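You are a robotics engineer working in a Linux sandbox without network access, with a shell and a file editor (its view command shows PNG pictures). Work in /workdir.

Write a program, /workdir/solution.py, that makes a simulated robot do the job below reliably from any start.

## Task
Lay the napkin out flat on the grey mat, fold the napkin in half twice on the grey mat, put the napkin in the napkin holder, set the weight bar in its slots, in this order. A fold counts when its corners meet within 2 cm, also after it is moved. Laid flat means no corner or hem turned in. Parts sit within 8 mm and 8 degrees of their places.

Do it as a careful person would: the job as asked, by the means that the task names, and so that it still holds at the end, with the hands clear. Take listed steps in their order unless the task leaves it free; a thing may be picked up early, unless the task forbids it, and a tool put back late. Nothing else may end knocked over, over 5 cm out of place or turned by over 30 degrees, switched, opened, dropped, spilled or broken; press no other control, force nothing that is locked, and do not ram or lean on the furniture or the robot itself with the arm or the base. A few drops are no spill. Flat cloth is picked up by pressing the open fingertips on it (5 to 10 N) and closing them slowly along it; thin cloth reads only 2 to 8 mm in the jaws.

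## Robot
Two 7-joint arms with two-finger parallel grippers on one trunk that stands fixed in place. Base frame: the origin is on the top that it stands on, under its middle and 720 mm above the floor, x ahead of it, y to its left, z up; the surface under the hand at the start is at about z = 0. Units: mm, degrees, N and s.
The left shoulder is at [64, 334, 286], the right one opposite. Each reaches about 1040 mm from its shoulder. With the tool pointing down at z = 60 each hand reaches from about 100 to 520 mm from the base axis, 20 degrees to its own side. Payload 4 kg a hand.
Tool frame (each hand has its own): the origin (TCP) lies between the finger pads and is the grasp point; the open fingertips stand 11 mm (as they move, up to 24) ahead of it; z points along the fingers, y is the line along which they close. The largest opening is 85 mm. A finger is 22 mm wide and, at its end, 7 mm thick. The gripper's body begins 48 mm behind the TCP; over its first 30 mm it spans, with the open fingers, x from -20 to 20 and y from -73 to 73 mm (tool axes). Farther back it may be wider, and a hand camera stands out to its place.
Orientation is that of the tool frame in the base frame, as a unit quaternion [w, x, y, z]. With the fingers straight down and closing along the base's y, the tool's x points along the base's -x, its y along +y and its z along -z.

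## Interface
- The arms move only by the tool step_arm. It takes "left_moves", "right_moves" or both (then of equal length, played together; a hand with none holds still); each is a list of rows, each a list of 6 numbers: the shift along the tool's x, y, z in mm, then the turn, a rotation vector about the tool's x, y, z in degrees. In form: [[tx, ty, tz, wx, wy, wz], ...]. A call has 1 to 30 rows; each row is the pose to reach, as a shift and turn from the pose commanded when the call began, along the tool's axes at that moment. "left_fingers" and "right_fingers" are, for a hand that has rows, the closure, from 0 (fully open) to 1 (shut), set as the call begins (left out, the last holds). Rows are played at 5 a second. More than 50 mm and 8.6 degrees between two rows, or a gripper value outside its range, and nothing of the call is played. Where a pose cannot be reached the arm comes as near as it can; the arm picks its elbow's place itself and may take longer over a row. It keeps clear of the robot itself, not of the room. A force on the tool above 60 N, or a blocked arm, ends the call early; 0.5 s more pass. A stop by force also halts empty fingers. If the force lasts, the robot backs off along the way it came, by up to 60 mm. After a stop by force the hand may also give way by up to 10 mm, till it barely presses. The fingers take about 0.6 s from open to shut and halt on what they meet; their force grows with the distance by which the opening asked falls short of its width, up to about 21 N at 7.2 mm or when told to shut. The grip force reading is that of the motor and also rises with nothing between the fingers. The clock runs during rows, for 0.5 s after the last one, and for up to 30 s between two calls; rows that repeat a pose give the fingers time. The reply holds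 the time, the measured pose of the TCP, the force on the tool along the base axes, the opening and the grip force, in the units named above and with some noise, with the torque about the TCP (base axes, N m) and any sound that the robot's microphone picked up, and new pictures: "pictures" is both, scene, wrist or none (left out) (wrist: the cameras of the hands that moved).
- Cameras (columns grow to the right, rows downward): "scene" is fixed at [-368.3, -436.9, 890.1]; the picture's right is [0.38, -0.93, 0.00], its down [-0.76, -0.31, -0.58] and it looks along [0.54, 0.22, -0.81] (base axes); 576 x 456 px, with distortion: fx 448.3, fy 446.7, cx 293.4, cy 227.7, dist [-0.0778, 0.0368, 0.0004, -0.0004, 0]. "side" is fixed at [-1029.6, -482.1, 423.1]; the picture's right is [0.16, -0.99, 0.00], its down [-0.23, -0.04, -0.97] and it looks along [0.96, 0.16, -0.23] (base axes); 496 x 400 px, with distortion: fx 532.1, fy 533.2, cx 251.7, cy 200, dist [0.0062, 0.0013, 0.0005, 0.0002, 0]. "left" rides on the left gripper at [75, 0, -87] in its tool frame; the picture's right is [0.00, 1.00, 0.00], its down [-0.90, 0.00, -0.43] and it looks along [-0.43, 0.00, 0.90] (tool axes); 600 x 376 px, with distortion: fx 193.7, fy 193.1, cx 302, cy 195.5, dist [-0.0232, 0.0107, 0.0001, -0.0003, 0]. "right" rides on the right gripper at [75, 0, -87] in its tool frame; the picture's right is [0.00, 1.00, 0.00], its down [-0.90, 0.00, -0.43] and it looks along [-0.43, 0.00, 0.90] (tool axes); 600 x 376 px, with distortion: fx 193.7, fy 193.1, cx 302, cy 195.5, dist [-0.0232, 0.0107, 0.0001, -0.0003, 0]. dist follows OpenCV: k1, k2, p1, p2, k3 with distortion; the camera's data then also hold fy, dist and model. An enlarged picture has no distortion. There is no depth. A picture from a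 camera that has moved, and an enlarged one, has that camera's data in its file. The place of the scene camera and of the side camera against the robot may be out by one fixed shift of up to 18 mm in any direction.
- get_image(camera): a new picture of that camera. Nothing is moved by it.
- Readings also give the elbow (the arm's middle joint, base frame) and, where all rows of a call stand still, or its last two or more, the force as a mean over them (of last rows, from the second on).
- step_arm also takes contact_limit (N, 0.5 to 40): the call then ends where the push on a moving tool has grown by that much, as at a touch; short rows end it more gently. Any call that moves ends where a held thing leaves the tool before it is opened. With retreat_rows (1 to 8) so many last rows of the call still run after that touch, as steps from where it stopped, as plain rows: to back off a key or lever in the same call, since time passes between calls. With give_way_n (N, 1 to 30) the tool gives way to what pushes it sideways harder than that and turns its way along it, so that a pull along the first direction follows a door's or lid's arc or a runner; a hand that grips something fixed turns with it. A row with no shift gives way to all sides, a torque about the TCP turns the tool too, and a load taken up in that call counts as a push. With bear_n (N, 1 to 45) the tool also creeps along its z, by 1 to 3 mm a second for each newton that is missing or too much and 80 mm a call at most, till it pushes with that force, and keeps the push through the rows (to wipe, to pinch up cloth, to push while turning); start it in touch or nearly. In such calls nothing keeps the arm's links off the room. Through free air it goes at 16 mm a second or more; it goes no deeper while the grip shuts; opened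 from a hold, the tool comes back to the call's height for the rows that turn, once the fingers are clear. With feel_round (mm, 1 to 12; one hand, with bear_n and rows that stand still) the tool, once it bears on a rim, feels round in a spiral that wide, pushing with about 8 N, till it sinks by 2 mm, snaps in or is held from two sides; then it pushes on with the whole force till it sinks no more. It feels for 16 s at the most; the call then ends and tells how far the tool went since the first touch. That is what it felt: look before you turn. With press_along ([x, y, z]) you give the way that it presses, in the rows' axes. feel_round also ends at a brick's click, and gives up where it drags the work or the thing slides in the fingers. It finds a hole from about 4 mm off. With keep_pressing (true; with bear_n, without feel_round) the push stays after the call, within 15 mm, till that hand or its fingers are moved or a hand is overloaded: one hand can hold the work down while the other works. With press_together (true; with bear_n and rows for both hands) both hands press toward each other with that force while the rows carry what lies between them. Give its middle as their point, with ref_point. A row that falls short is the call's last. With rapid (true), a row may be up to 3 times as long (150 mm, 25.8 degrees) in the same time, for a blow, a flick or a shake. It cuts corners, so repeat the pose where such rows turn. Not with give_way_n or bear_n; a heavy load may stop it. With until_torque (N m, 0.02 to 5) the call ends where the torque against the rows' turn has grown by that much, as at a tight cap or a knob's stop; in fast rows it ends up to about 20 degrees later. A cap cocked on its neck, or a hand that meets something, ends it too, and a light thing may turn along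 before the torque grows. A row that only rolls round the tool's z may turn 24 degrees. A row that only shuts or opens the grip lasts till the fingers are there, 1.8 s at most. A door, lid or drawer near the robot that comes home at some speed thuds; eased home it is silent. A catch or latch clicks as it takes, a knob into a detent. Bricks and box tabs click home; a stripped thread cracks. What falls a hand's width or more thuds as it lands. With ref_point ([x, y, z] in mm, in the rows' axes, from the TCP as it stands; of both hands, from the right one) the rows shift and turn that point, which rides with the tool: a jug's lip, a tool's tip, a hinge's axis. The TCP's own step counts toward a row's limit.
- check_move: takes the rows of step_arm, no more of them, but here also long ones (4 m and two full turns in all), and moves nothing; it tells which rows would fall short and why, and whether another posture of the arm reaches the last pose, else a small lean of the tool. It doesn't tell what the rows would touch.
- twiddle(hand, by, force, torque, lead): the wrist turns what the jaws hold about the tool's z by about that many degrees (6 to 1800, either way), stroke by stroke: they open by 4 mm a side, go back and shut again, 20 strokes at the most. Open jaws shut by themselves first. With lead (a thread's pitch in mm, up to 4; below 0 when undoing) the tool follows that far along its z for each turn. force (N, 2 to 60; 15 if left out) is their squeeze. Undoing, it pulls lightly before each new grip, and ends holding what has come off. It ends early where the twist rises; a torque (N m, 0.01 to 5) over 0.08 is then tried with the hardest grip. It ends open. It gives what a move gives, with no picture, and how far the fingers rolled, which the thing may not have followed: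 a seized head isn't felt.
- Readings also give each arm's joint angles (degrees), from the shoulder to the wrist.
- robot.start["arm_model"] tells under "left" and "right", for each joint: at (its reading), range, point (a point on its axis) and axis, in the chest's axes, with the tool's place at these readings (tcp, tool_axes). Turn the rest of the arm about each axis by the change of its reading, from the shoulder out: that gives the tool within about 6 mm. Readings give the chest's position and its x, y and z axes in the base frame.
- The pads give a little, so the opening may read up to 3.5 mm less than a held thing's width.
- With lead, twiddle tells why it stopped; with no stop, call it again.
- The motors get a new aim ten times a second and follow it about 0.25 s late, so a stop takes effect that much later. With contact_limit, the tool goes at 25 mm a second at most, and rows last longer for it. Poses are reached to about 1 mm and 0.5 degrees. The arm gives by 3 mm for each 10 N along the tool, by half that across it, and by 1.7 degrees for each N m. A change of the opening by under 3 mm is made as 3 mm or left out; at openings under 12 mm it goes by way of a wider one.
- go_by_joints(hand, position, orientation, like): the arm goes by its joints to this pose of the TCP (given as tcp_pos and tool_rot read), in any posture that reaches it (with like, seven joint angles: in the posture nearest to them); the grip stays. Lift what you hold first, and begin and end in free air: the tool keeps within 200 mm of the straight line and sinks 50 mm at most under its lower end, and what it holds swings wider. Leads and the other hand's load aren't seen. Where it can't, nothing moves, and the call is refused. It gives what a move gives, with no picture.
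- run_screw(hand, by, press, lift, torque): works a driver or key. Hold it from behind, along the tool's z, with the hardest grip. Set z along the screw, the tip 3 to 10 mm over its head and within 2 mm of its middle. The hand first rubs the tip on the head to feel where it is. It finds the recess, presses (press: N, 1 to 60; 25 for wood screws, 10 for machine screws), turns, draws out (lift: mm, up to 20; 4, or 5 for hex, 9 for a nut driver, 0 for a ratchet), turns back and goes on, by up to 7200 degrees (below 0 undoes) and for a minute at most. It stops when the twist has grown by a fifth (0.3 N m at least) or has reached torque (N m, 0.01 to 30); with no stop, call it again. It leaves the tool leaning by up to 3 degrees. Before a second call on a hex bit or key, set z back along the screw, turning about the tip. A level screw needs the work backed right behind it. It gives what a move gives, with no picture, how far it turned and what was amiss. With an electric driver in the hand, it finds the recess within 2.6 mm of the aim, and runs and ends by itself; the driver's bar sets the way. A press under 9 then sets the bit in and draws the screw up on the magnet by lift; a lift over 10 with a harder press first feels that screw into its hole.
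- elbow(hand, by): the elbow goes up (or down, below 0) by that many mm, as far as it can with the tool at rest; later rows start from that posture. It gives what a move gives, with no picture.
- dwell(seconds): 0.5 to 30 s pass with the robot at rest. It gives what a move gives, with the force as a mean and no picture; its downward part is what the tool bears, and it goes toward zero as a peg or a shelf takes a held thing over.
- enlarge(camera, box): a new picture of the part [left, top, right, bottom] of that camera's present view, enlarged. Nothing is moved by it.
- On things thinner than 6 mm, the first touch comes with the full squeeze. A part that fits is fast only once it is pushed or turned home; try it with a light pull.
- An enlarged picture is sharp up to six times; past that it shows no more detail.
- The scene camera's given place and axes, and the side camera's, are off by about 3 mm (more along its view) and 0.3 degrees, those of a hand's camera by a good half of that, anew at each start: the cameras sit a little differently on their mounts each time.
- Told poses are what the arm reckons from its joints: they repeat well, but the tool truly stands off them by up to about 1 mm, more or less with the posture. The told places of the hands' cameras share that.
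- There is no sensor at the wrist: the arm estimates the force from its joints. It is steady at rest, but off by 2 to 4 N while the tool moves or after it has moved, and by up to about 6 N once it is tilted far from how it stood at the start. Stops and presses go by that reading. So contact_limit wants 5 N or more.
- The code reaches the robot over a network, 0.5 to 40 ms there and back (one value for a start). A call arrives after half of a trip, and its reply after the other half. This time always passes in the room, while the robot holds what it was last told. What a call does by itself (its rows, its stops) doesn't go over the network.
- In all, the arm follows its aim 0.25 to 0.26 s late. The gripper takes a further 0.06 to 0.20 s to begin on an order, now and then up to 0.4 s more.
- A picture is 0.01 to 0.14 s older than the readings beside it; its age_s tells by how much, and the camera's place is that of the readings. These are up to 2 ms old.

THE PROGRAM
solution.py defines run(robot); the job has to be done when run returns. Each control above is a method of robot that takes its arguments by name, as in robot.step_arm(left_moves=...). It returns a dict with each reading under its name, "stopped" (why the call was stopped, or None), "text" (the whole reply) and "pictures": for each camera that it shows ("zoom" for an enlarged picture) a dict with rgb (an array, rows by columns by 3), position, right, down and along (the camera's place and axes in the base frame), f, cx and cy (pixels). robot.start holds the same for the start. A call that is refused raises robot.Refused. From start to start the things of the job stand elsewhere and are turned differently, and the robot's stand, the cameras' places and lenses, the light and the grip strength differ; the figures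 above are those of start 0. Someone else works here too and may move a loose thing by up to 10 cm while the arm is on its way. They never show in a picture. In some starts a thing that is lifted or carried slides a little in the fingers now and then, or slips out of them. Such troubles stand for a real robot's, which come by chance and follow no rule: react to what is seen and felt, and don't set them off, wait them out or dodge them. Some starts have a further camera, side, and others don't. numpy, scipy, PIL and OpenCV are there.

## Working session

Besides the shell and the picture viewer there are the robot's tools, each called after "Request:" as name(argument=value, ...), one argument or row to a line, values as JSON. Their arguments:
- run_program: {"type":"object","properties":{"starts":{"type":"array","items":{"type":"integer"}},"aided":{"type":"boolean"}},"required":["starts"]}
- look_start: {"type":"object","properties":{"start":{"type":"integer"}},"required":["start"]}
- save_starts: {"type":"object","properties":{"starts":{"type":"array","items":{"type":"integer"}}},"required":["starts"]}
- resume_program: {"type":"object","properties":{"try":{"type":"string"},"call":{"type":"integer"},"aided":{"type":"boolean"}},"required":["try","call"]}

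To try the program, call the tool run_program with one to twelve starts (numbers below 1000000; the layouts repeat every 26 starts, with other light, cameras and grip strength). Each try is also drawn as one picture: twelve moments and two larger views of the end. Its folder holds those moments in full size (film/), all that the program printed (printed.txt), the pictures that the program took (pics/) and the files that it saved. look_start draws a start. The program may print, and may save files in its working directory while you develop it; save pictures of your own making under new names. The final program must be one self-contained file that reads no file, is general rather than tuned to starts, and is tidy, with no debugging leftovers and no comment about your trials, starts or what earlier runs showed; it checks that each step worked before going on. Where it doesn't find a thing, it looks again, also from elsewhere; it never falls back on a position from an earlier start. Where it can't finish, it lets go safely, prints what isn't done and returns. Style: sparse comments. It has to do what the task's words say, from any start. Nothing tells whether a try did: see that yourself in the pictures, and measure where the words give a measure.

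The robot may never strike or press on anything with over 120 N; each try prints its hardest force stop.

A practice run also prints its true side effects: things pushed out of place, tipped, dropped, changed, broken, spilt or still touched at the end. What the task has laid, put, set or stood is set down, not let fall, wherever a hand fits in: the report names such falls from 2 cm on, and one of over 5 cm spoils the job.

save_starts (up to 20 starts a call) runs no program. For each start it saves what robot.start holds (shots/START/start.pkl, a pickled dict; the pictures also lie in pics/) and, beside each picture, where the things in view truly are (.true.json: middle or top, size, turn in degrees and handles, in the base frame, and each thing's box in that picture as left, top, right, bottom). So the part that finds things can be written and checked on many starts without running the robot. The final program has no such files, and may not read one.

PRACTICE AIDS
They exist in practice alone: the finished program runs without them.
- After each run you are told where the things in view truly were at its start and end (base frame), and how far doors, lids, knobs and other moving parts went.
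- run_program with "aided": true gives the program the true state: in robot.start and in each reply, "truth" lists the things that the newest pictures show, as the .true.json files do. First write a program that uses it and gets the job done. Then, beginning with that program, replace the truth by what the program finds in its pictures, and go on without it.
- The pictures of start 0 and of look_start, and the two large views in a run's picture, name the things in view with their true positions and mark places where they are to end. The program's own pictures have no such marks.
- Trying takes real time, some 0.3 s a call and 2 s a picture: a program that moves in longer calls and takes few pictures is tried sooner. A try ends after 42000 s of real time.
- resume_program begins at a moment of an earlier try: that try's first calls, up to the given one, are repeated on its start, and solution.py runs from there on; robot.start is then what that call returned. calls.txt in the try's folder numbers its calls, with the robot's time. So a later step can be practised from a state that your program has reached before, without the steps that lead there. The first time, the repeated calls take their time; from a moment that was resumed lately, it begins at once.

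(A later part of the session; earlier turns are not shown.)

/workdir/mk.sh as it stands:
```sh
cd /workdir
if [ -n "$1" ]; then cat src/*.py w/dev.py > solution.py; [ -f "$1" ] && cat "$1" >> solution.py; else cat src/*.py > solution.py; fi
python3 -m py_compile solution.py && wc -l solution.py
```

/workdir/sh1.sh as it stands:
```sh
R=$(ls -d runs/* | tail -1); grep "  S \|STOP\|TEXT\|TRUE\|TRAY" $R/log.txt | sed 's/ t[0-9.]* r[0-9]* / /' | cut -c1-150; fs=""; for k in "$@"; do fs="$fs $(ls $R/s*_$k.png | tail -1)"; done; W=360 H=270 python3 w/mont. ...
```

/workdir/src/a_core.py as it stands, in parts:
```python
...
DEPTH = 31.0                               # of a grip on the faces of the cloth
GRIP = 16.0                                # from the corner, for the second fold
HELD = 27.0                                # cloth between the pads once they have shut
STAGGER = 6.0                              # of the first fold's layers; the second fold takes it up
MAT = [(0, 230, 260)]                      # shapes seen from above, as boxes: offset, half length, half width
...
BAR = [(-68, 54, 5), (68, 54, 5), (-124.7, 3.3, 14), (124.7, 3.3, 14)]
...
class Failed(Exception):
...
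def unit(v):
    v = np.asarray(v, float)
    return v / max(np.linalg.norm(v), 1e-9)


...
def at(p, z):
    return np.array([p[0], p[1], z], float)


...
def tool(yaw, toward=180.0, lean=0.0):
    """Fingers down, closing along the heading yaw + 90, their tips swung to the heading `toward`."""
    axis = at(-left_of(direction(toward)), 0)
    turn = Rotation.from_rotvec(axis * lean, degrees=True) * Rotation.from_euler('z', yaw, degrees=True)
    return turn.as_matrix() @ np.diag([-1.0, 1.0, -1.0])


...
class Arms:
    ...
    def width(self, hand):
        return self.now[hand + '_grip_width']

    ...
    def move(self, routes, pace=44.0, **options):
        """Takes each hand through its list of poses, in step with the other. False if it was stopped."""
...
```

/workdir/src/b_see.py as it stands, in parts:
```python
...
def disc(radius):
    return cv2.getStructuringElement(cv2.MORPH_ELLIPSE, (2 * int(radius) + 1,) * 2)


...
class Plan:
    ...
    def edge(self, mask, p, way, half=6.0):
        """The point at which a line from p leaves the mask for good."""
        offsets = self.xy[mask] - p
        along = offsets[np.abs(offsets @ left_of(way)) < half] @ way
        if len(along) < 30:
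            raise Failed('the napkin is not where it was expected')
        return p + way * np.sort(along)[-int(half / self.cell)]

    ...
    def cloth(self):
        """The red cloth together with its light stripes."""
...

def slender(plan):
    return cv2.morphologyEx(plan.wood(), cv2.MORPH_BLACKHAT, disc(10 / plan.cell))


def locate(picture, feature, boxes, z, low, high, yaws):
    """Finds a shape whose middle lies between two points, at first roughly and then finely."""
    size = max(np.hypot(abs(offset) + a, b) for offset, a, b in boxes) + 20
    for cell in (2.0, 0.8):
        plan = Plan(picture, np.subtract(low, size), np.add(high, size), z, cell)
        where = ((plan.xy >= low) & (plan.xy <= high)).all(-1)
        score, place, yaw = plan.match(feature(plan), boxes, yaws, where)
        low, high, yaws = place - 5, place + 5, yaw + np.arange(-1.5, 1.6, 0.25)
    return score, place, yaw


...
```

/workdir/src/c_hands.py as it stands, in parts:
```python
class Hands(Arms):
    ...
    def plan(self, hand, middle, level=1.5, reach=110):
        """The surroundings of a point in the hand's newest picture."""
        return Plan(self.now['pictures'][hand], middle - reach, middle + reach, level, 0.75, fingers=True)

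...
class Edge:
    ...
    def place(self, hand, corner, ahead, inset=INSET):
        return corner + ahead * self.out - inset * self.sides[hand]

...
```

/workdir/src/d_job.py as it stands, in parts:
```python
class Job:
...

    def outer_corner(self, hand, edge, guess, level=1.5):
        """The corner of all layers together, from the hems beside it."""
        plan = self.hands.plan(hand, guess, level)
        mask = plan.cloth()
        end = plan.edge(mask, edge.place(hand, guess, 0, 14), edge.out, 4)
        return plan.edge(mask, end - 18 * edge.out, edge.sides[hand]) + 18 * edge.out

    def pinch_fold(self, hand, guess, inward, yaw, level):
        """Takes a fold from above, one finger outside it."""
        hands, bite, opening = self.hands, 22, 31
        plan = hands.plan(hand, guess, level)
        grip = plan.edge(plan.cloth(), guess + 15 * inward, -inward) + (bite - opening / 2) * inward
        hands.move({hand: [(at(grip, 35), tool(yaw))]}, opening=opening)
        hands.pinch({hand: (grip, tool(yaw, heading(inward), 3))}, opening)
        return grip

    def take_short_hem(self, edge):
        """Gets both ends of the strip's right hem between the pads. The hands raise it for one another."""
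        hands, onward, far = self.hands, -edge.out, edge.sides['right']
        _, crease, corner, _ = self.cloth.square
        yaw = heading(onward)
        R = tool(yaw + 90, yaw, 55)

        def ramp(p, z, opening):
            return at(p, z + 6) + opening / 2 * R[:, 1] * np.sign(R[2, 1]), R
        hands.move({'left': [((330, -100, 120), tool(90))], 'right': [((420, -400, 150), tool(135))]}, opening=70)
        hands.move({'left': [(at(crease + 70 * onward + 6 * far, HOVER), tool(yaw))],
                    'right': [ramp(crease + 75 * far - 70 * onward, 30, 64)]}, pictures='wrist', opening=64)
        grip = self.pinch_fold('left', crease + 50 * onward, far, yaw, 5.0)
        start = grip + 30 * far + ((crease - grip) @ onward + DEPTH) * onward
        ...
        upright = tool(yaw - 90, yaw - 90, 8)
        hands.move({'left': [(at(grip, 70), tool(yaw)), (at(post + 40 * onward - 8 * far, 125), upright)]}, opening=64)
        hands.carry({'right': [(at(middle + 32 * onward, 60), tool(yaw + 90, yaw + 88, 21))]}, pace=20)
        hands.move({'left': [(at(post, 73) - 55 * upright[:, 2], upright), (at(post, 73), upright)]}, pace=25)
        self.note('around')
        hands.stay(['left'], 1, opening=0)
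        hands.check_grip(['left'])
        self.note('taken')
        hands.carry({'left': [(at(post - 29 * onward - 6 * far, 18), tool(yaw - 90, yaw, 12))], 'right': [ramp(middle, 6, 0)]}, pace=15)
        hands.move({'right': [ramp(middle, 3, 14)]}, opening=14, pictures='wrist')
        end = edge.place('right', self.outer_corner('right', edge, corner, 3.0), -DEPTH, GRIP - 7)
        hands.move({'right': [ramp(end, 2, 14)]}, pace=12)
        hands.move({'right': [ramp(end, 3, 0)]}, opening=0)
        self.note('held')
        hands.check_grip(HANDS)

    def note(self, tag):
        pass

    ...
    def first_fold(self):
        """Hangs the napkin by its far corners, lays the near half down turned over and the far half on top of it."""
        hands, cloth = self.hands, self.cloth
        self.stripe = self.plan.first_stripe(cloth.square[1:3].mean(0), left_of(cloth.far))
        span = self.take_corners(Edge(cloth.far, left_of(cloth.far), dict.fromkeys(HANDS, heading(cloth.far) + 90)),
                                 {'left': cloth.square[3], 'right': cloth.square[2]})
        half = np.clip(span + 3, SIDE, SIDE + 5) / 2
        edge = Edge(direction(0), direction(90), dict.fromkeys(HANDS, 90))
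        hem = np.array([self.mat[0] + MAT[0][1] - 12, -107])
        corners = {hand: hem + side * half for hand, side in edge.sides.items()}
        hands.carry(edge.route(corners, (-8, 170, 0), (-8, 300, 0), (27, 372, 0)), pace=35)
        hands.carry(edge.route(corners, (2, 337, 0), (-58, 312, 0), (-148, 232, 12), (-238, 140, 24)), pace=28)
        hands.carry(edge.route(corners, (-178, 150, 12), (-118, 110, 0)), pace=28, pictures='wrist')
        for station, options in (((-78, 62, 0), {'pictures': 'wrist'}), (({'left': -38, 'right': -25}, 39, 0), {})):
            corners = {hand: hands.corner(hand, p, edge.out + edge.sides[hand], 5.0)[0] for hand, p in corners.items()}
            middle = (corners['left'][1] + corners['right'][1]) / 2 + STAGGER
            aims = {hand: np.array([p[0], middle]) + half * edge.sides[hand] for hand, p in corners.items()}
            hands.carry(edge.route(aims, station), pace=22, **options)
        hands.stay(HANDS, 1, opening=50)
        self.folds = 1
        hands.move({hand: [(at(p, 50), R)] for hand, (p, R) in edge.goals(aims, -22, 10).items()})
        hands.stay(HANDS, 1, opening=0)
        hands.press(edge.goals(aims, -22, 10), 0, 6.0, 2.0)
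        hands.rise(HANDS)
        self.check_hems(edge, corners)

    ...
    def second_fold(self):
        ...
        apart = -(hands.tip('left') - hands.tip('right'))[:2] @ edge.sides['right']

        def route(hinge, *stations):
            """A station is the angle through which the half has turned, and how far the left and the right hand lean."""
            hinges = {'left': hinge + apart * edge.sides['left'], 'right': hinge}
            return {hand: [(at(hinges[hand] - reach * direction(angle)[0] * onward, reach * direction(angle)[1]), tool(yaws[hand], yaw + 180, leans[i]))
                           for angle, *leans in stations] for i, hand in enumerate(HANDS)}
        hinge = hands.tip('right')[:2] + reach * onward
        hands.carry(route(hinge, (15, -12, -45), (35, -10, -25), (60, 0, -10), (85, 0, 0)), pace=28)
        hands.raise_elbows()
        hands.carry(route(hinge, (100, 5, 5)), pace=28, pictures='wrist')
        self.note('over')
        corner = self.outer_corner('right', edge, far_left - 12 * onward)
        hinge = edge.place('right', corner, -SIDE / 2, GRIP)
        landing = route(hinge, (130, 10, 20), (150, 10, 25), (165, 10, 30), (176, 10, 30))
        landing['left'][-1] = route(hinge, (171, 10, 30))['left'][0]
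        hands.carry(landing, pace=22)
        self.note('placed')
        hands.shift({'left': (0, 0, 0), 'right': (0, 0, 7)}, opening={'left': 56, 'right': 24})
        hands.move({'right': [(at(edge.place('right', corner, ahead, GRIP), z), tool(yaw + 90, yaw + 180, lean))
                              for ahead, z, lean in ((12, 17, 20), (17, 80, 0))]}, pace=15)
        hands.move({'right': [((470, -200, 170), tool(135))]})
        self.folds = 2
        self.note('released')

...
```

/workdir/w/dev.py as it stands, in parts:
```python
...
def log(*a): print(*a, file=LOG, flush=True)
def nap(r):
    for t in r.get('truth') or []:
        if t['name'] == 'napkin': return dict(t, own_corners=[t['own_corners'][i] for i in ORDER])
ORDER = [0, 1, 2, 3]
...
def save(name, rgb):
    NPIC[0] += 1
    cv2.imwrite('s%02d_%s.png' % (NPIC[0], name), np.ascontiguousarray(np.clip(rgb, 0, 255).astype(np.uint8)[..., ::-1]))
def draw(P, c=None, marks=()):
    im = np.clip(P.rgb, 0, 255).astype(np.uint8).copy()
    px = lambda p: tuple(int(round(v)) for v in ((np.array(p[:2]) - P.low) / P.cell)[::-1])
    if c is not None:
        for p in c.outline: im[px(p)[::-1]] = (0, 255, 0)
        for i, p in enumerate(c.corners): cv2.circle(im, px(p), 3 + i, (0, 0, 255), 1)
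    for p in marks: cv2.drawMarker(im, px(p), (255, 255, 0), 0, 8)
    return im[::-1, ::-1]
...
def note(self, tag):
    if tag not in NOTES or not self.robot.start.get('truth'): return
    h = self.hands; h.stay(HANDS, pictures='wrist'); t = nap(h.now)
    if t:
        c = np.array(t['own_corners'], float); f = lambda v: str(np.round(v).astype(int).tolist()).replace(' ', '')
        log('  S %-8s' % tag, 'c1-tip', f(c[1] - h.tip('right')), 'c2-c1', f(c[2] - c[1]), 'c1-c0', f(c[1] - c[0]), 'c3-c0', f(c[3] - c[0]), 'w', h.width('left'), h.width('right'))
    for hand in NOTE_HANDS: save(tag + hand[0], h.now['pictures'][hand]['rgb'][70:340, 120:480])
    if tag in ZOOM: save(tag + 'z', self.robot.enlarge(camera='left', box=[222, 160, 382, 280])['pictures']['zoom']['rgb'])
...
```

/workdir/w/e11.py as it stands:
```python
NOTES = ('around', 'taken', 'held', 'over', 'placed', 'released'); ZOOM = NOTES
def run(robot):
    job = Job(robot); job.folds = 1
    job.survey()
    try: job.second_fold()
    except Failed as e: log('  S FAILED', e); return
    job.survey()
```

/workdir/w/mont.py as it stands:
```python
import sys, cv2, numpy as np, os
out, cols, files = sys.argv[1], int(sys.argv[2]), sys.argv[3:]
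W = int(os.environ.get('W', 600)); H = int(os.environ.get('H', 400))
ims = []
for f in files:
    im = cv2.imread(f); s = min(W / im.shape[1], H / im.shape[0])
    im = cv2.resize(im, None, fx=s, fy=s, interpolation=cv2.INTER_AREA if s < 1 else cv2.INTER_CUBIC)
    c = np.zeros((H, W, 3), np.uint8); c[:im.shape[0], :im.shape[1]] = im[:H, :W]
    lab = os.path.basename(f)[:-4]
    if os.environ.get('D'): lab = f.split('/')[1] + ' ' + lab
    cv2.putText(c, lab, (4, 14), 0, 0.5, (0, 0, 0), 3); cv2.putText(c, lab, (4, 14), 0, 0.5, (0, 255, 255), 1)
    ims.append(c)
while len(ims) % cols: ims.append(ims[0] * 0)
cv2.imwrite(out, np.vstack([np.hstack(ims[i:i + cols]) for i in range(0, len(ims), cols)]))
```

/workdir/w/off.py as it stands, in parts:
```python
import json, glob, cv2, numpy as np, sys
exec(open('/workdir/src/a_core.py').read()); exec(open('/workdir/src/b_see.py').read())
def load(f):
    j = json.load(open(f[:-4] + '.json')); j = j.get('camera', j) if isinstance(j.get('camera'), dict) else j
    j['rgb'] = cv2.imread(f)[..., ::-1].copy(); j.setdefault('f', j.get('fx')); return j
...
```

```bash
cd /workdir && sh sh1.sh aroundz takenz heldz overr placedl releasedl placedr survey; grep "take_short\|second_fold" runs/154*/log.txt | sed 's/ r[0-9]* / /; s/|.*//' | tail -15
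```

```text
   TRUE folds 1 open 0.52 top 16.0 mid [321.0, -112.0, 2.0] d03 8 d12 8 spread 376.0 [[400,77,5],[410,-297,3],[417,-294,1],[407,79,2]]
  S around   c1-tip [89,-48,-23] c2-c1 [5,3,-1] c1-c0 [-17,-362,32] c3-c0 [7,1,-3] w 64.0 2.0
  S taken    c1-tip [88,-49,-24] c2-c1 [6,4,0] c1-c0 [-18,-363,31] c3-c0 [7,1,-3] w 2.0 2.0
  S held     c1-tip [11,-26,17] c2-c1 [-1,-3,3] c1-c0 [0,-361,22] c3-c0 [6,0,-2] w 2.0 2.0
  S over     c1-tip [11,3,32] c2-c1 [-1,0,3] c1-c0 [-4,-145,186] c3-c0 [6,0,-2] w 2.0 2.0
  S placed   c1-tip [10,16,28] c2-c1 [-1,2,2] c1-c0 [6,-22,38] c3-c0 [5,2,2] w 2.0 2.0
  S released c1-tip [-82,299,-158] c2-c1 [4,2,-2] c1-c0 [-6,15,11] c3-c0 [6,3,0] w 56.8 24.0
   TRUE folds 2 open 0.26 top 27.0 mid [318.0, 1.0, 5.0] d03 7 d12 3 spread 20.6 [[394,84,1],[392,100,12],[394,102,11],[400,87,1]]
take_short_:1    t152.1 l[232,-261,12] F[0,0,0] w40.0 r[294,-279,9] F[0,2,-1] w2.0 
take_short_:14   t155.4 l[237,-211,124] F[-1,-1,0] w64.0 r[294,-279,9] F[0,2,-1] w2.0 
take_short_:8    t157.6 l[236,-211,124] F[-1,-1,0] w64.0 r[294,-247,60] F[1,-2,-2] w2.0 
take_short_:5    t159.1 l[245,-250,74] F[0,0,0] w64.0 r[294,-247,60] F[1,-2,-2] w2.0 
take_short_:1    t161.2 l[244,-250,72] F[0,0,-1] w2.0 r[294,-247,60] F[1,-2,-2] w2.0 
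take_short_:8    t164.2 l[235,-281,16] F[-4,-4,0] w2.0 r[294,-277,13] F[6,6,2] w2.0 
take_short_:1    t165.4 l[239,-280,18] F[0,0,0] w2.0 r[295,-277,13] F[0,3,0] w14.0 
take_short_:8    t167.6 l[239,-280,18] F[0,0,0] w2.0 r[387,-265,14] F[0,1,0] w14.0 
take_short_:1    t168.8 l[239,-280,18] F[0,0,0] w2.0 r[387,-270,9] F[1,3,-1] w2.0 
second_fold:11   t172.6 l[237,-127,160] F[0,-1,0] w2.0 r[385,-124,160] F[-2,-1,-1] w2.0 
second_fold:2    t173.5 l[235,-85,158] F[0,0,0] w2.0 r[383,-82,158] F[1,-2,-2] w2.0 
second_fold:11   t178.1 l[241,42,25] F[1,0,1] w2.0 r[390,46,11] F[-2,0,2] w2.0 
second_fold:1    t180.1 l[241,41,25] F[0,0,1] w56.8 r[390,46,18] F[-2,-1,0] w24.0 
second_fold:8    t182.3 l[241,41,25] F[0,0,0] w56.8 r[390,91,81] F[0,0,-1] w24.0 
second_fold:8    t184.4 l[241,41,25] F[0,0,1] w56.8 r[470,-201,170] F[2,-1,-2] w24.0 
```

View /workdir/w/m0.png

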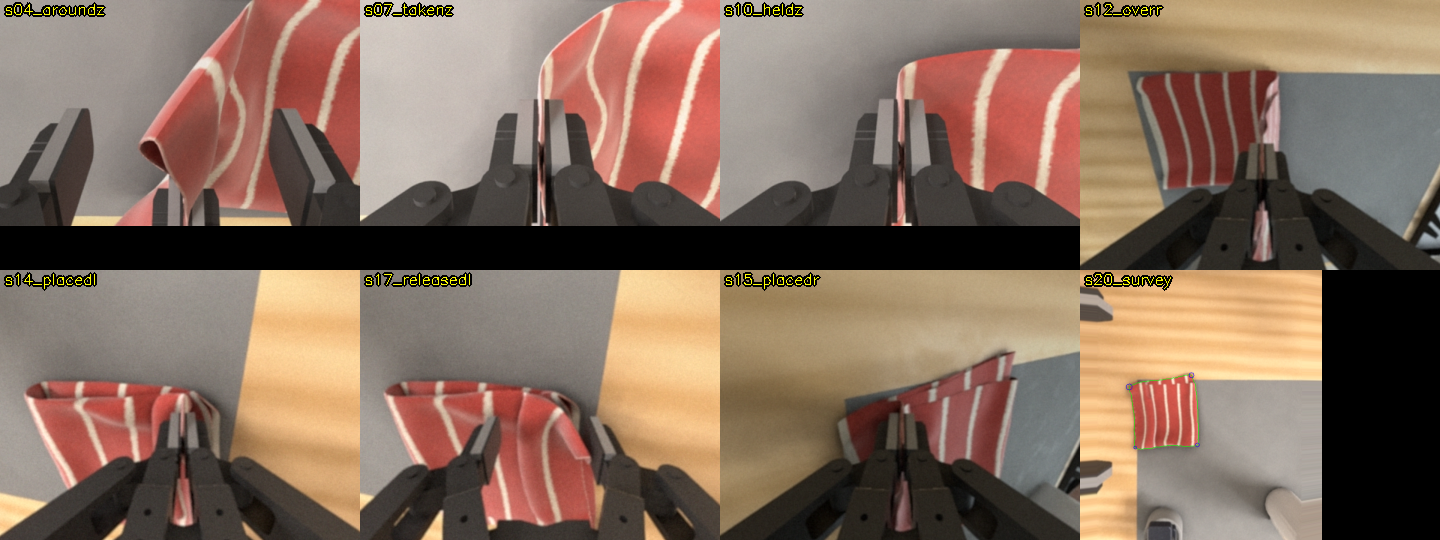

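```bash
cd /workdir
python3 - <<'E'
s=open('src/d_job.py').read()
s=s.replace("at(post - 29 * onward - 6 * far, 18)","at(post - 27 * onward - 10 * far, 18)")
s=s.replace("""        hands.move({'right': [(at(edge.place('right', corner, ahead, GRIP), z), tool(yaw + 90, yaw + 180, lean))
                              for ahead, z, lean in ((12, 17, 20), (17, 80, 0))]}, pace=15)
""","""        self.note('opened')
        for ahead, z, lean in ((-10, 17, 25), (12, 17, 20), (17, 80, 0)):
            hands.move({'right': [(at(edge.place('right', corner, ahead, GRIP), z), tool(yaw + 90, yaw + 180, lean))]}, pace=15)
            self.note('swept')
""")
open('src/d_job.py','w').write(s)
s=open('src/a_core.py').read()
s=s.replace("HELD = 27.0","HELD = 32.0")
open('src/a_core.py','w').write(s)
s=open('w/dev.py').read()
s=s.replace("'c3-c0', f(c[3] - c[0]), 'w', h.width('left'), h.width('right'))\n    for","'c3-c0', f(c[3] - c[0]), 'w', h.width('left'), h.width('right'), 'c0', f(c[0]))\n    for")
open('w/dev.py','w').write(s)
E
sed -i "1s/.*/NOTES = ('held', 'over', 'placed', 'opened', 'swept', 'released'); ZOOM = ()/" w/e11.py; sh mk.sh w/e11.py
```

```text
1100 solution.py
```

Request:
resume_program(
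  try="133_start4",
  call=64,
  aided=true,
)

```text
start 4: the program ran to its end; ended at 195 s after 45 calls; force stops 0; side effects: none; picture: runs/155_start4/film.png
truly, at the start (base frame, mm): napkin middle [215.0, -120.0, 10.0], its own corners [[74.0, 35.0, 1.0], [73.0, -244.0, 1.0], [212.0, -250.0, 13.0], [299.0, 17.0, 2.0]], 57% lying open; grey mat top [182.0, -180.0, 0.0], turned -90.0 degrees; napkin holder top [100.0, -580.0, 4.0], turned -90.0 degrees; weight bar middle [283.0, -641.0, 17.0], turned 79.0 degrees; napkin holder middle [100.0, -580.0, 21.0], turned -90.0 degrees
truly, at the end (base frame, mm): napkin middle [312.0, -9.0, 5.0], its own corners [[398.0, 67.0, 2.0], [386.0, 96.0, 9.0], [386.0, 101.0, 9.0], [406.0, 66.0, 1.0]], 26% lying open; grey mat top [182.0, -180.0, 0.0], turned -90.0 degrees; napkin holder top [100.0, -580.0, 4.0], turned -90.0 degrees; weight bar middle [283.0, -641.0, 17.0], turned 79.0 degrees; napkin holder middle [100.0, -580.0, 21.0], turned -90.0 degrees
```

```bash
cd /workdir && sh sh1.sh placedr; R=runs/155_start4; W=360 H=270 python3 w/mont.py w/m0.png 4 $R/s*placedr.png $R/s*openedr.png $R/s*sweptr.png $R/s*placedl.png $R/s*releasedl.png $(ls $R/s*survey.png | tail -1); grep "take_short\|second_fold\|EDGE" $R/log.txt | sed 's/ r[0-9]* / /; s/|.*//' | tail -16 | head -11
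```

```text
   TRUE folds 1 open 0.52 top 16.0 mid [321.0, -112.0, 2.0] d03 8 d12 8 spread 376.0 [[400,77,5],[410,-297,3],[417,-294,1],[407,79,2]]
  S held     c1-tip [2,-37,26] c2-c1 [-1,-4,3] c1-c0 [-10,-361,31] c3-c0 [5,-1,-2] w 2.0 2.0 c0 [399,66,4]
  S over     c1-tip [0,3,46] c2-c1 [-1,1,3] c1-c0 [-15,-140,195] c3-c0 [5,0,-2] w 2.0 2.0 c0 [398,68,4]
  S placed   c1-tip [-1,23,41] c2-c1 [0,2,1] c1-c0 [-10,-1,50] c3-c0 [7,0,0] w 2.0 2.0 c0 [398,67,2]
  S opened   c1-tip [-19,46,15] c2-c1 [-1,5,-1] c1-c0 [-28,22,29] c3-c0 [6,0,-2] w 56.8 24.0 c0 [398,67,4]
  S swept    c1-tip [-16,24,12] c2-c1 [-2,6,-3] c1-c0 [-25,22,26] c3-c0 [6,0,-2] w 56.8 24.0 c0 [398,67,4]
  S swept    c1-tip [-3,7,-2] c2-c1 [-5,4,-1] c1-c0 [-14,27,11] c3-c0 [7,0,-3] w 56.8 24.0 c0 [398,67,4]
  S swept    c1-tip [-2,3,-71] c2-c1 [-1,6,0] c1-c0 [-12,28,7] c3-c0 [8,-1,-1] w 56.8 24.0 c0 [398,67,2]
  S released c1-tip [-85,295,-161] c2-c1 [-1,6,0] c1-c0 [-12,28,7] c3-c0 [8,-1,-1] w 56.8 24.0 c0 [398,67,2]
   TRUE folds 2 open 0.26 top 29.0 mid [312.0, -9.0, 5.0] d03 8 d12 5 spread 41.1 [[398,67,2],[386,96,9],[386,101,9],[406,66,1]]
take_short_:8    t161.3 l[237,-279,19] F[0,0,1] w2.0 r[293,-279,12] F[-1,2,-1] w2.0 
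take_short_:1    t162.5 l[234,-279,18] F[-1,3,0] w2.0 r[295,-275,15] F[0,-2,-3] w14.0 
   EDGE [ 398. -297.] -89 [ 398.3 -288. ]
   EDGE [ 398. -270.] 1 [ 397. -270.]
take_short_:8    t164.7 l[234,-279,18] F[0,0,-1] w2.0 r[387,-252,14] F[1,-1,-3] w14.0 
take_short_:1    t165.9 l[234,-279,18] F[-1,0,-1] w2.0 r[387,-258,9] F[2,4,-1] w2.0 
second_fold:11   t169.4 l[233,-118,156] F[-1,-1,1] w2.0 r[385,-116,155] F[-2,-1,-1] w2.0 
second_fold:2    t170.4 l[231,-78,153] F[0,-1,0] w2.0 r[383,-75,152] F[0,0,-2] w2.0 
   EDGE [392.  71.] 91 [391.6  75.5]
   EDGE [392.  58.] 1 [404.4  57.7]
second_fold:11   t174.8 l[236,40,25] F[1,-1,0] w2.0 r[389,43,11] F[-3,-1,3] w2.0 
```

View /workdir/w/m0.png

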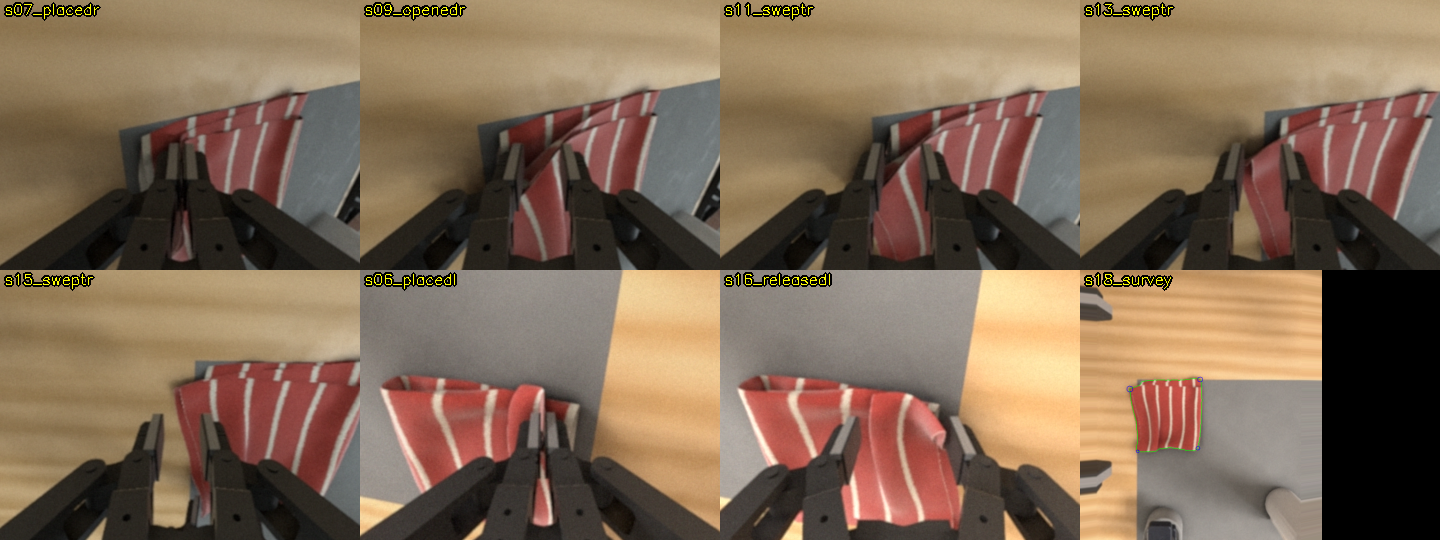

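```bash
cd /workdir && cat >> w/dev.py <<'E'

_oc = Job.outer_corner
def oc_(self, hand, edge, guess, level=1.5):
    r = _oc(self, hand, edge, guess, level); P = self.hands.plan(hand, guess, level); t = nap(self.hands.now)
    c = [p for p in t['own_corners'] if np.linalg.norm(np.array(p[:2]) - r) < 50] if t else []
    log('  S corner seen', r.round(1), 'true', str(np.array(c).astype(int).tolist()).replace(' ', ''))
    m = P.cloth(); im = draw(P, None, [r]).copy(); im[(m & ~(cv2.erode(m.astype(np.uint8), disc(1)) > 0))[::-1, ::-1]] = (0, 255, 0)
    im[~P.clear[::-1, ::-1]] //= 2
    for p in c: cv2.circle(im, tuple(int(v) for v in (np.array(im.shape[:2]) - 1 - (np.array(p[:2]) - P.low) / P.cell)[::-1]), 2, (0, 0, 255), -1)
    save('oc', im[50:-50, 50:-50])
    return r
Job.outer_corner = oc_
E
sed -i "1s/.*/NOTES = ('held',); ZOOM = ()/" w/e11.py; sh mk.sh w/e11.py
```

```text
1112 solution.py
```

Request:
resume_program(
  try="133_start4",
  call=64,
  aided=true,
)

```text
start 4: the program ran to its end; ended at 190 s after 38 calls; force stops 0; side effects: none; picture: runs/156_start4/film.png
truly, at the start (base frame, mm): napkin middle [215.0, -120.0, 10.0], its own corners [[74.0, 35.0, 1.0], [73.0, -244.0, 1.0], [212.0, -250.0, 13.0], [299.0, 17.0, 2.0]], 57% lying open; grey mat top [182.0, -180.0, 0.0], turned -90.0 degrees; napkin holder top [100.0, -580.0, 4.0], turned -90.0 degrees; weight bar middle [283.0, -641.0, 17.0], turned 79.0 degrees; napkin holder middle [100.0, -580.0, 21.0], turned -90.0 degrees
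truly, at the end (base frame, mm): napkin middle [315.0, -3.0, 4.0], its own corners [[401.0, 70.0, 1.0], [392.0, 101.0, 7.0], [393.0, 108.0, 8.0], [410.0, 70.0, 1.0]], 29% lying open; grey mat top [182.0, -180.0, 0.0], turned -90.0 degrees; napkin holder top [100.0, -580.0, 4.0], turned -90.0 degrees; weight bar middle [283.0, -641.0, 17.0], turned 79.0 degrees; napkin holder middle [100.0, -580.0, 21.0], turned -90.0 degrees
```

```bash
cd /workdir && sh sh1.sh heldr; R=runs/156_start4; W=460 H=460 python3 w/mont.py w/m0.png 3 $R/s*oc.png $R/s*heldr.png
```

```text
   TRUE folds 1 open 0.52 top 16.0 mid [321.0, -112.0, 2.0] d03 8 d12 8 spread 376.0 [[400,77,5],[410,-297,3],[417,-294,1],[407,79,2]]
  S corner seen [ 397.9 -290.2] true [[388,-308,2],[393,-307,1]]
  S held     c1-tip [3,-35,24] c2-c1 [-2,-3,3] c1-c0 [-8,-361,29] c3-c0 [5,0,-2] w 2.0 2.0 c0 [400,66,4]
  S corner seen [405.6  76.5] true [[399,67,4],[405,67,2]]
   TRUE folds 2 open 0.29 top 27.0 mid [315.0, -3.0, 4.0] d03 9 d12 7 spread 42.2 [[401,70,1],[392,101,7],[393,108,8],[410,70,1]]
```

View /workdir/w/m0.png

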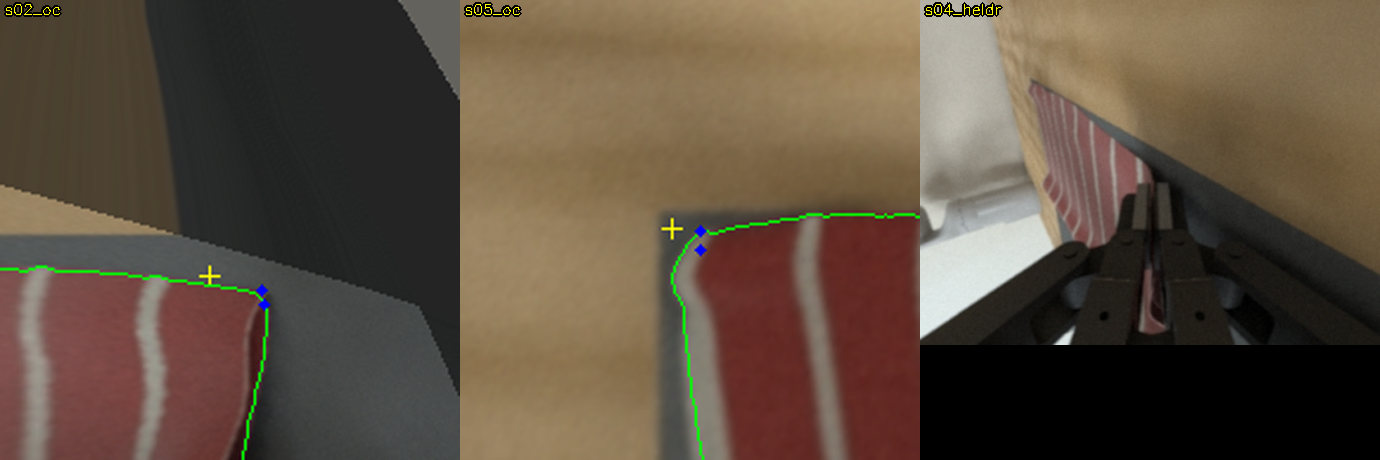

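```bash
cd /workdir && python3 - <<'E'
import re
s=open('src/d_job.py').read()
a=s.index("    def outer_corner"); b=s.index("    def pinch_fold")
s=s[:a]+'''    def outer_corner(self, hand, edge, guess, level=1.5):
        """The corner of all layers together."""
        plan, outward = self.hands.plan(hand, guess, level), unit(edge.out + edge.sides[hand])
        points = plan.xy[plan.cloth() & (np.linalg.norm(plan.xy - guess, axis=-1) < 60)]
        if len(points) < 200:
            raise Failed('a corner of the napkin is not where it was expected')
        return points[points @ outward > (points @ outward).max() - 1.5].mean(0) + 2 * outward

'''+s[b:]
a=s.index("        self.note('opened')"); b=s.index("        hands.move({'right': [((470, -200, 170)")
s=s[:a]+'''        hands.move({'right': [(at(edge.place('right', corner, ahead, GRIP), z), tool(yaw + 90, yaw + 180, lean))
                              for ahead, z, lean in ((12, 17, 20), (17, 80, 0))]}, pace=15)
'''+s[b:]
s=s.replace("-DEPTH, GRIP - 7)","-DEPTH, GRIP - 5)")
open('src/d_job.py','w').write(s)
s=open('src/a_core.py').read()
s=s.replace("HELD = 32.0","HELD = 31.0")
open('src/a_core.py','w').write(s)
E
sh mk.sh w/e11.py
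```

```text
1111 solution.py
```

Request:
resume_program(
  try="133_start4",
  call=64,
  aided=true,
)

```text
start 4: the program ran to its end; ended at 191 s after 36 calls; force stops 0; side effects: none; picture: runs/157_start4/film.png
truly, at the start (base frame, mm): napkin middle [215.0, -120.0, 10.0], its own corners [[74.0, 35.0, 1.0], [73.0, -244.0, 1.0], [212.0, -250.0, 13.0], [299.0, 17.0, 2.0]], 57% lying open; grey mat top [182.0, -180.0, 0.0], turned -90.0 degrees; napkin holder top [100.0, -580.0, 4.0], turned -90.0 degrees; weight bar middle [283.0, -641.0, 17.0], turned 79.0 degrees; napkin holder middle [100.0, -580.0, 21.0], turned -90.0 degrees
truly, at the end (base frame, mm): napkin middle [311.0, -14.0, 5.0], its own corners [[400.0, 62.0, 1.0], [402.0, 72.0, 6.0], [403.0, 77.0, 5.0], [409.0, 61.0, 1.0]], 26% lying open; grey mat top [182.0, -180.0, 0.0], turned -90.0 degrees; napkin holder top [100.0, -580.0, 4.0], turned -90.0 degrees; weight bar middle [283.0, -641.0, 17.0], turned 79.0 degrees; napkin holder middle [100.0, -580.0, 21.0], turned -90.0 degrees
```

```bash
cd /workdir && sh sh1.sh heldr
```

```text
   TRUE folds 1 open 0.52 top 16.0 mid [321.0, -112.0, 2.0] d03 8 d12 8 spread 376.0 [[400,77,5],[410,-297,3],[417,-294,1],[407,79,2]]
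  S corner seen [ 393.  -306.6] true [[389,-307,1],[394,-306,1]]
  S held     c1-tip [13,-21,15] c2-c1 [0,-3,2] c1-c0 [-5,-365,19] c3-c0 [5,0,-2] w 2.0 2.0 c0 [400,67,4]
  S corner seen [402.8  70.7] true [[400,67,4],[405,66,2]]
   TRUE folds 2 open 0.26 top 29.0 mid [311.0, -14.0, 5.0] d03 9 d12 5 spread 17.5 [[400,62,1],[402,72,6],[403,77,5],[409,61,1]]
```

```bash
cd /workdir && for s in 8 4; do sed -n '/TRAY/,$p' runs/148_start$s/log.txt | grep -v "TRUE" | sed -E 's/ t[0-9.]* r[0-9]* l[^r]*/ /; s/\|.*\] 0\.[0-9]+ [0-9.]+//' | cut -c1-130 | head -17; echo; done; ls runs/148_start8/pics | tail -8
```

```text
   TRAY middle [  89.6 -589.6] turn -3.9 len [182.0, 179.0, 179.0, 179.0] truth [89.0, -587.0, 9.0]
look:5           r[352,-560,248] F[0,-1,-1] w0.0 
   LOCATE BAR z10 score 0.15 [ 271.5 -570.1] 89.50
set_bar:5        r[286,-570,81] F[0,1,-1] w50.4 
   LOCATE BAR z10 score 0.16 [ 269.7 -571.1] 88.75
set_bar:4        r[266,-571,16] F[0,0,0] w50.4 
set_bar:1        r[266,-571,16] F[-1,1,0] w0.0 
set_bar:2        r[266,-571,36] F[-1,0,-1] w0.0 
   LETGO the fingers are empty
let_go:2         r[266,-572,110] F[0,0,-1] w0.0 
look:3           r[177,-583,197] F[1,1,-2] w0.0 
   TRAY middle [  90.2 -589.6] turn -4.2 len [182.0, 180.0, 179.0, 180.0] truth [89.0, -587.0, 9.0]
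look:5           r[349,-559,248] F[1,0,-2] w0.0 
   LOCATE BAR z10 score 0.15 [ 270.7 -570.1] 89.00
set_bar:5        r[288,-570,80] F[-1,-1,-1] w50.4 
   LOCATE BAR z10 score 0.16 [ 269.7 -571.1] 88.75
set_bar:4        r[265,-571,16] F[0,0,0] w50.4 

   TRAY middle [  94.2 -580.9] turn 1.5 len [187.0, 189.0, 185.0, 188.0] truth [93.0, -580.0, 8.0]
look:5           r[350,-561,248] F[-1,-1,-3] w0.0 
   LOCATE BAR z10 score 0.33 [ 282.3 -642.5] 79.25
set_bar:5        r[299,-645,80] F[0,-2,-1] w50.4 
   LOCATE BAR z10 score 0.48 [ 282.1 -641.9] 79.25
set_bar:4        r[278,-641,15] F[-1,-1,0] w50.4 
set_bar:1        r[278,-641,16] F[-1,-2,-2] w0.0 
set_bar:2        r[278,-641,35] F[0,-2,-2] w0.0 
   LETGO the fingers are empty
let_go:2         r[279,-641,111] F[-1,-3,-4] w0.0 
look:4           r[175,-581,198] F[-1,-2,-2] w0.0 
   TRAY middle [  94.1 -580.9] turn 1.2 len [186.0, 190.0, 183.0, 189.0] truth [93.0, -580.0, 8.0]
look:5           r[352,-561,246] F[-1,-2,0] w0.0 
   LOCATE BAR z10 score 0.31 [ 339.1 -692.9] 80.25
set_bar:5        r[355,-695,82] F[0,-1,-2] w49.6 
   LOCATE BAR z10 score 0.40 [ 340.1 -691.1] 80.25
set_bar:4        r[336,-692,15] F[0,-2,-1] w49.6 

153_right.json
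153_right.png
154_right.json
154_right.png
157_right.json
157_right.png
158_scene.json
158_scene.png
```

```bash
cd /workdir && W=700 H=440 python3 w/mont.py w/m0.png 2 runs/148_start8/pics/153_right.png runs/148_start8/pics/154_right.png
```

```text
(no output)
```

View /workdir/w/m0.png

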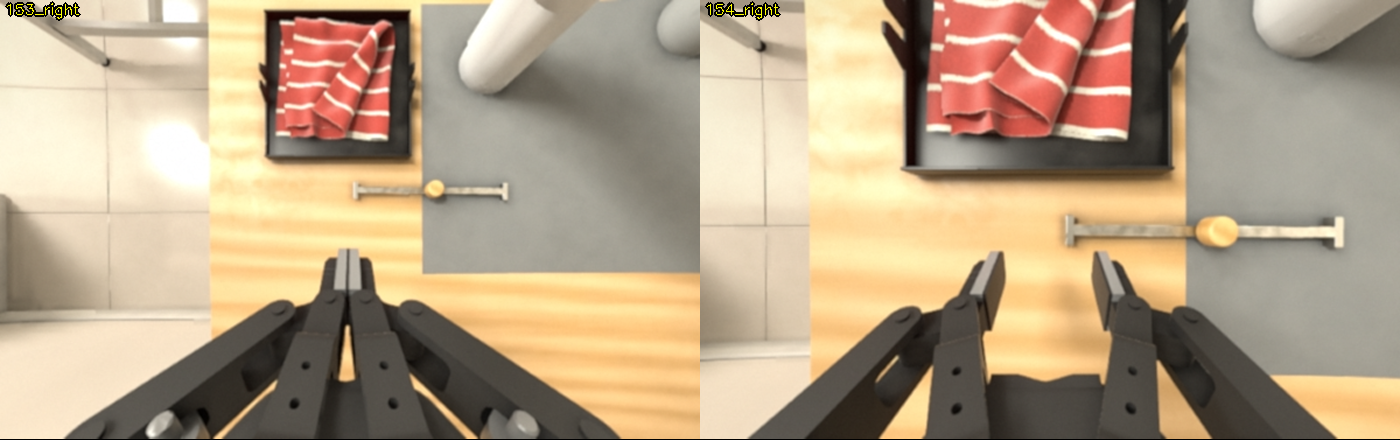

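```bash
cd /workdir && ls runs/148_start8/pics/*right.png | xargs -n1 basename | tr '\n' ' '; echo; grep -n "take_open\|pinch_fold" runs/148_start8/log.txt | head -6 | sed -E 's/\|.*//'; python3 -c "
import cv2,glob,numpy as np
o=[]
for r in ('148_start8','148_start5'):
    fs=sorted(glob.glob('runs/%s/film/*'%r))
    row=[]
    for f in (fs[4:10] if r[-1]=='8' else fs[5:11]):
        i=cv2.imread(f)[150:330,300:540].copy(); cv2.putText(i,f.split('/')[-1],(2,12),0,.45,(0,0,0),1); row.append(i)
    o.append(np.hstack(row))
cv2.imwrite('w/m0.png',np.vstack(o))"
```

```text
000_right.png 007_right.png 020_right.png 037_right.png 048_right.png 060_right.png 069_right.png 071_right.png 087_right.png 099_right.png 106_right.png 109_right.png 110_right.png 119_right.png 121_right.png 123_right.png 134_right.png 135_right.png 136_right.png 140_right.png 143_right.png 144_right.png 145_right.png 148_right.png 152_right.png 153_right.png 154_right.png 157_right.png 
86:take_open_c:7    t138.4 r434 l[329,-99,120] F[1,0,1] w69.9 r[419,-399,150] F[2,0,-2] w69.9 
87:take_open_c:10   t141.1 r437 l[244,-236,76] F[2,0,0] w63.9 r[317,-355,62] F[0,2,-1] w63.9 
89:pinch_fold:2     t142.3 r438 l[244,-256,35] F[2,-2,-1] w31.2 r[317,-355,62] F[0,2,-1] w63.9 
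93:take_open_c:5    t146.9 r472 l[246,-254,44] F[0,-2,0] w2.1 r[317,-354,62] F[0,2,-1] w63.9 
94:take_open_c:3    t148.1 r481 l[247,-254,45] F[0,-2,0] w2.1 r[275,-308,36] F[2,0,3] w63.9 
95:take_open_c:4    t149.4 r492 l[247,-254,45] F[0,-2,0] w2.1 r[273,-263,34] F[0,-1,4] w64.8 
```

View /workdir/w/m0.png

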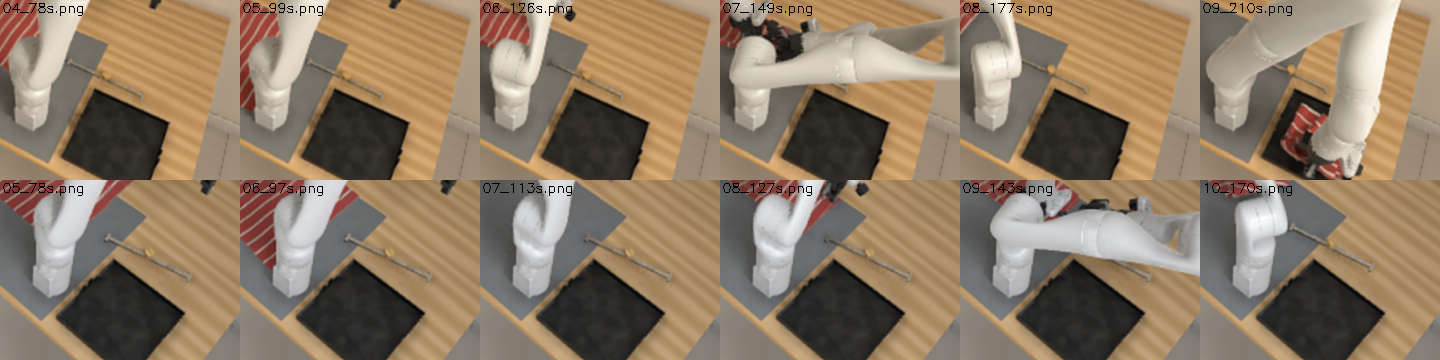

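```bash
cd /workdir
python3 - <<'E'
s=open('src/b_see.py').read()
a=s.index("def slender"); b=s.index("def locate")
s=s[:a]+'''def slender(plan):
    """How much each place differs in colour from its surroundings."""
    around = cv2.medianBlur(np.clip(plan.rgb, 0, 255).astype(np.uint8), 2 * int(17 / plan.cell) + 1)
    return np.clip(np.linalg.norm(plan.rgb - around, axis=-1) / (0.2 * np.linalg.norm(around, axis=-1) + 8), 0, 1)


'''+s[b:]
open('src/b_see.py','w').write(s)
s=open('src/d_job.py').read()
s=s.replace("R = tool(yaw + 90, yaw, 55)","R = tool(yaw + 90, yaw, 47)").replace("(15, -12, -45)","(15, -12, -40)")
s=s.replace("{'left': -38, 'right': -25}","{'left': -41, 'right': -26}")
open('src/d_job.py','w').write(s)
s=open('src/a_core.py').read()
s=s.replace("HELD = 31.0","HELD = 33.0").replace("STAGGER = 6.0","STAGGER = 4.0")
open('src/a_core.py','w').write(s)
E
cat > w/tbar.py <<'E'
import sys,glob,json,re
exec(open('src/a_core.py').read()+open('src/b_see.py').read())
def pic(f):
    j=json.load(open(f[:-4]+'.json')); j['rgb']=cv2.imread(f)[...,::-1]; return j
for d in sorted(glob.glob('runs/148_start*'))+sorted(glob.glob('runs/117_start*')):
    L=re.findall(r'LOCATE BAR z(\d+) score (\S+) \[ *(\S+) +(\S+) *\] (\S+)',open(d+'/log.txt').read())
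    out=[]
    for f in sorted(glob.glob(d+'/pics/*right.png')):
        p=pic(f)
        if 'position' not in p: p.update(p.get('camera',{}))
        if np.linalg.norm(np.array(p['position'])-[330,-560,380])<8:
            r=locate(p,slender,BAR,10,(170,-800),(480,-300),range(0,180,2)); out.append('%.2f %s %.1f'%(r[0],r[1].round(1),r[2])); break
    if out: print(d[5:],out,L[0])
E
python3 w/tbar.py
```

```text
148_start0 ['0.39 [ 214.3 -572.1] 90.8'] ('10', '0.23', '297.1', '-519.7', '67.50')
148_start11 ['0.38 [ 303.1 -564.1] 103.8'] ('10', '0.30', '295.1', '-573.7', '103.25')
148_start2 ['0.44 [ 215.9 -572.1] 90.8'] ('10', '0.30', '272.3', '-563.7', '96.50')
148_start3 ['0.37 [ 216.7 -574.9] 91.0'] ('10', '0.23', '291.9', '-530.1', '97.50')
148_start4 ['0.38 [ 219.1 -572.1] 89.5'] ('10', '0.33', '282.3', '-642.5', '79.25')
148_start8 ['0.41 [ 218.3 -575.3] 90.0'] ('10', '0.15', '271.5', '-570.1', '89.50')
148_start9 ['0.43 [ 213.9 -574.1] 90.8'] ('10', '0.26', '271.9', '-536.1', '91.00')
```

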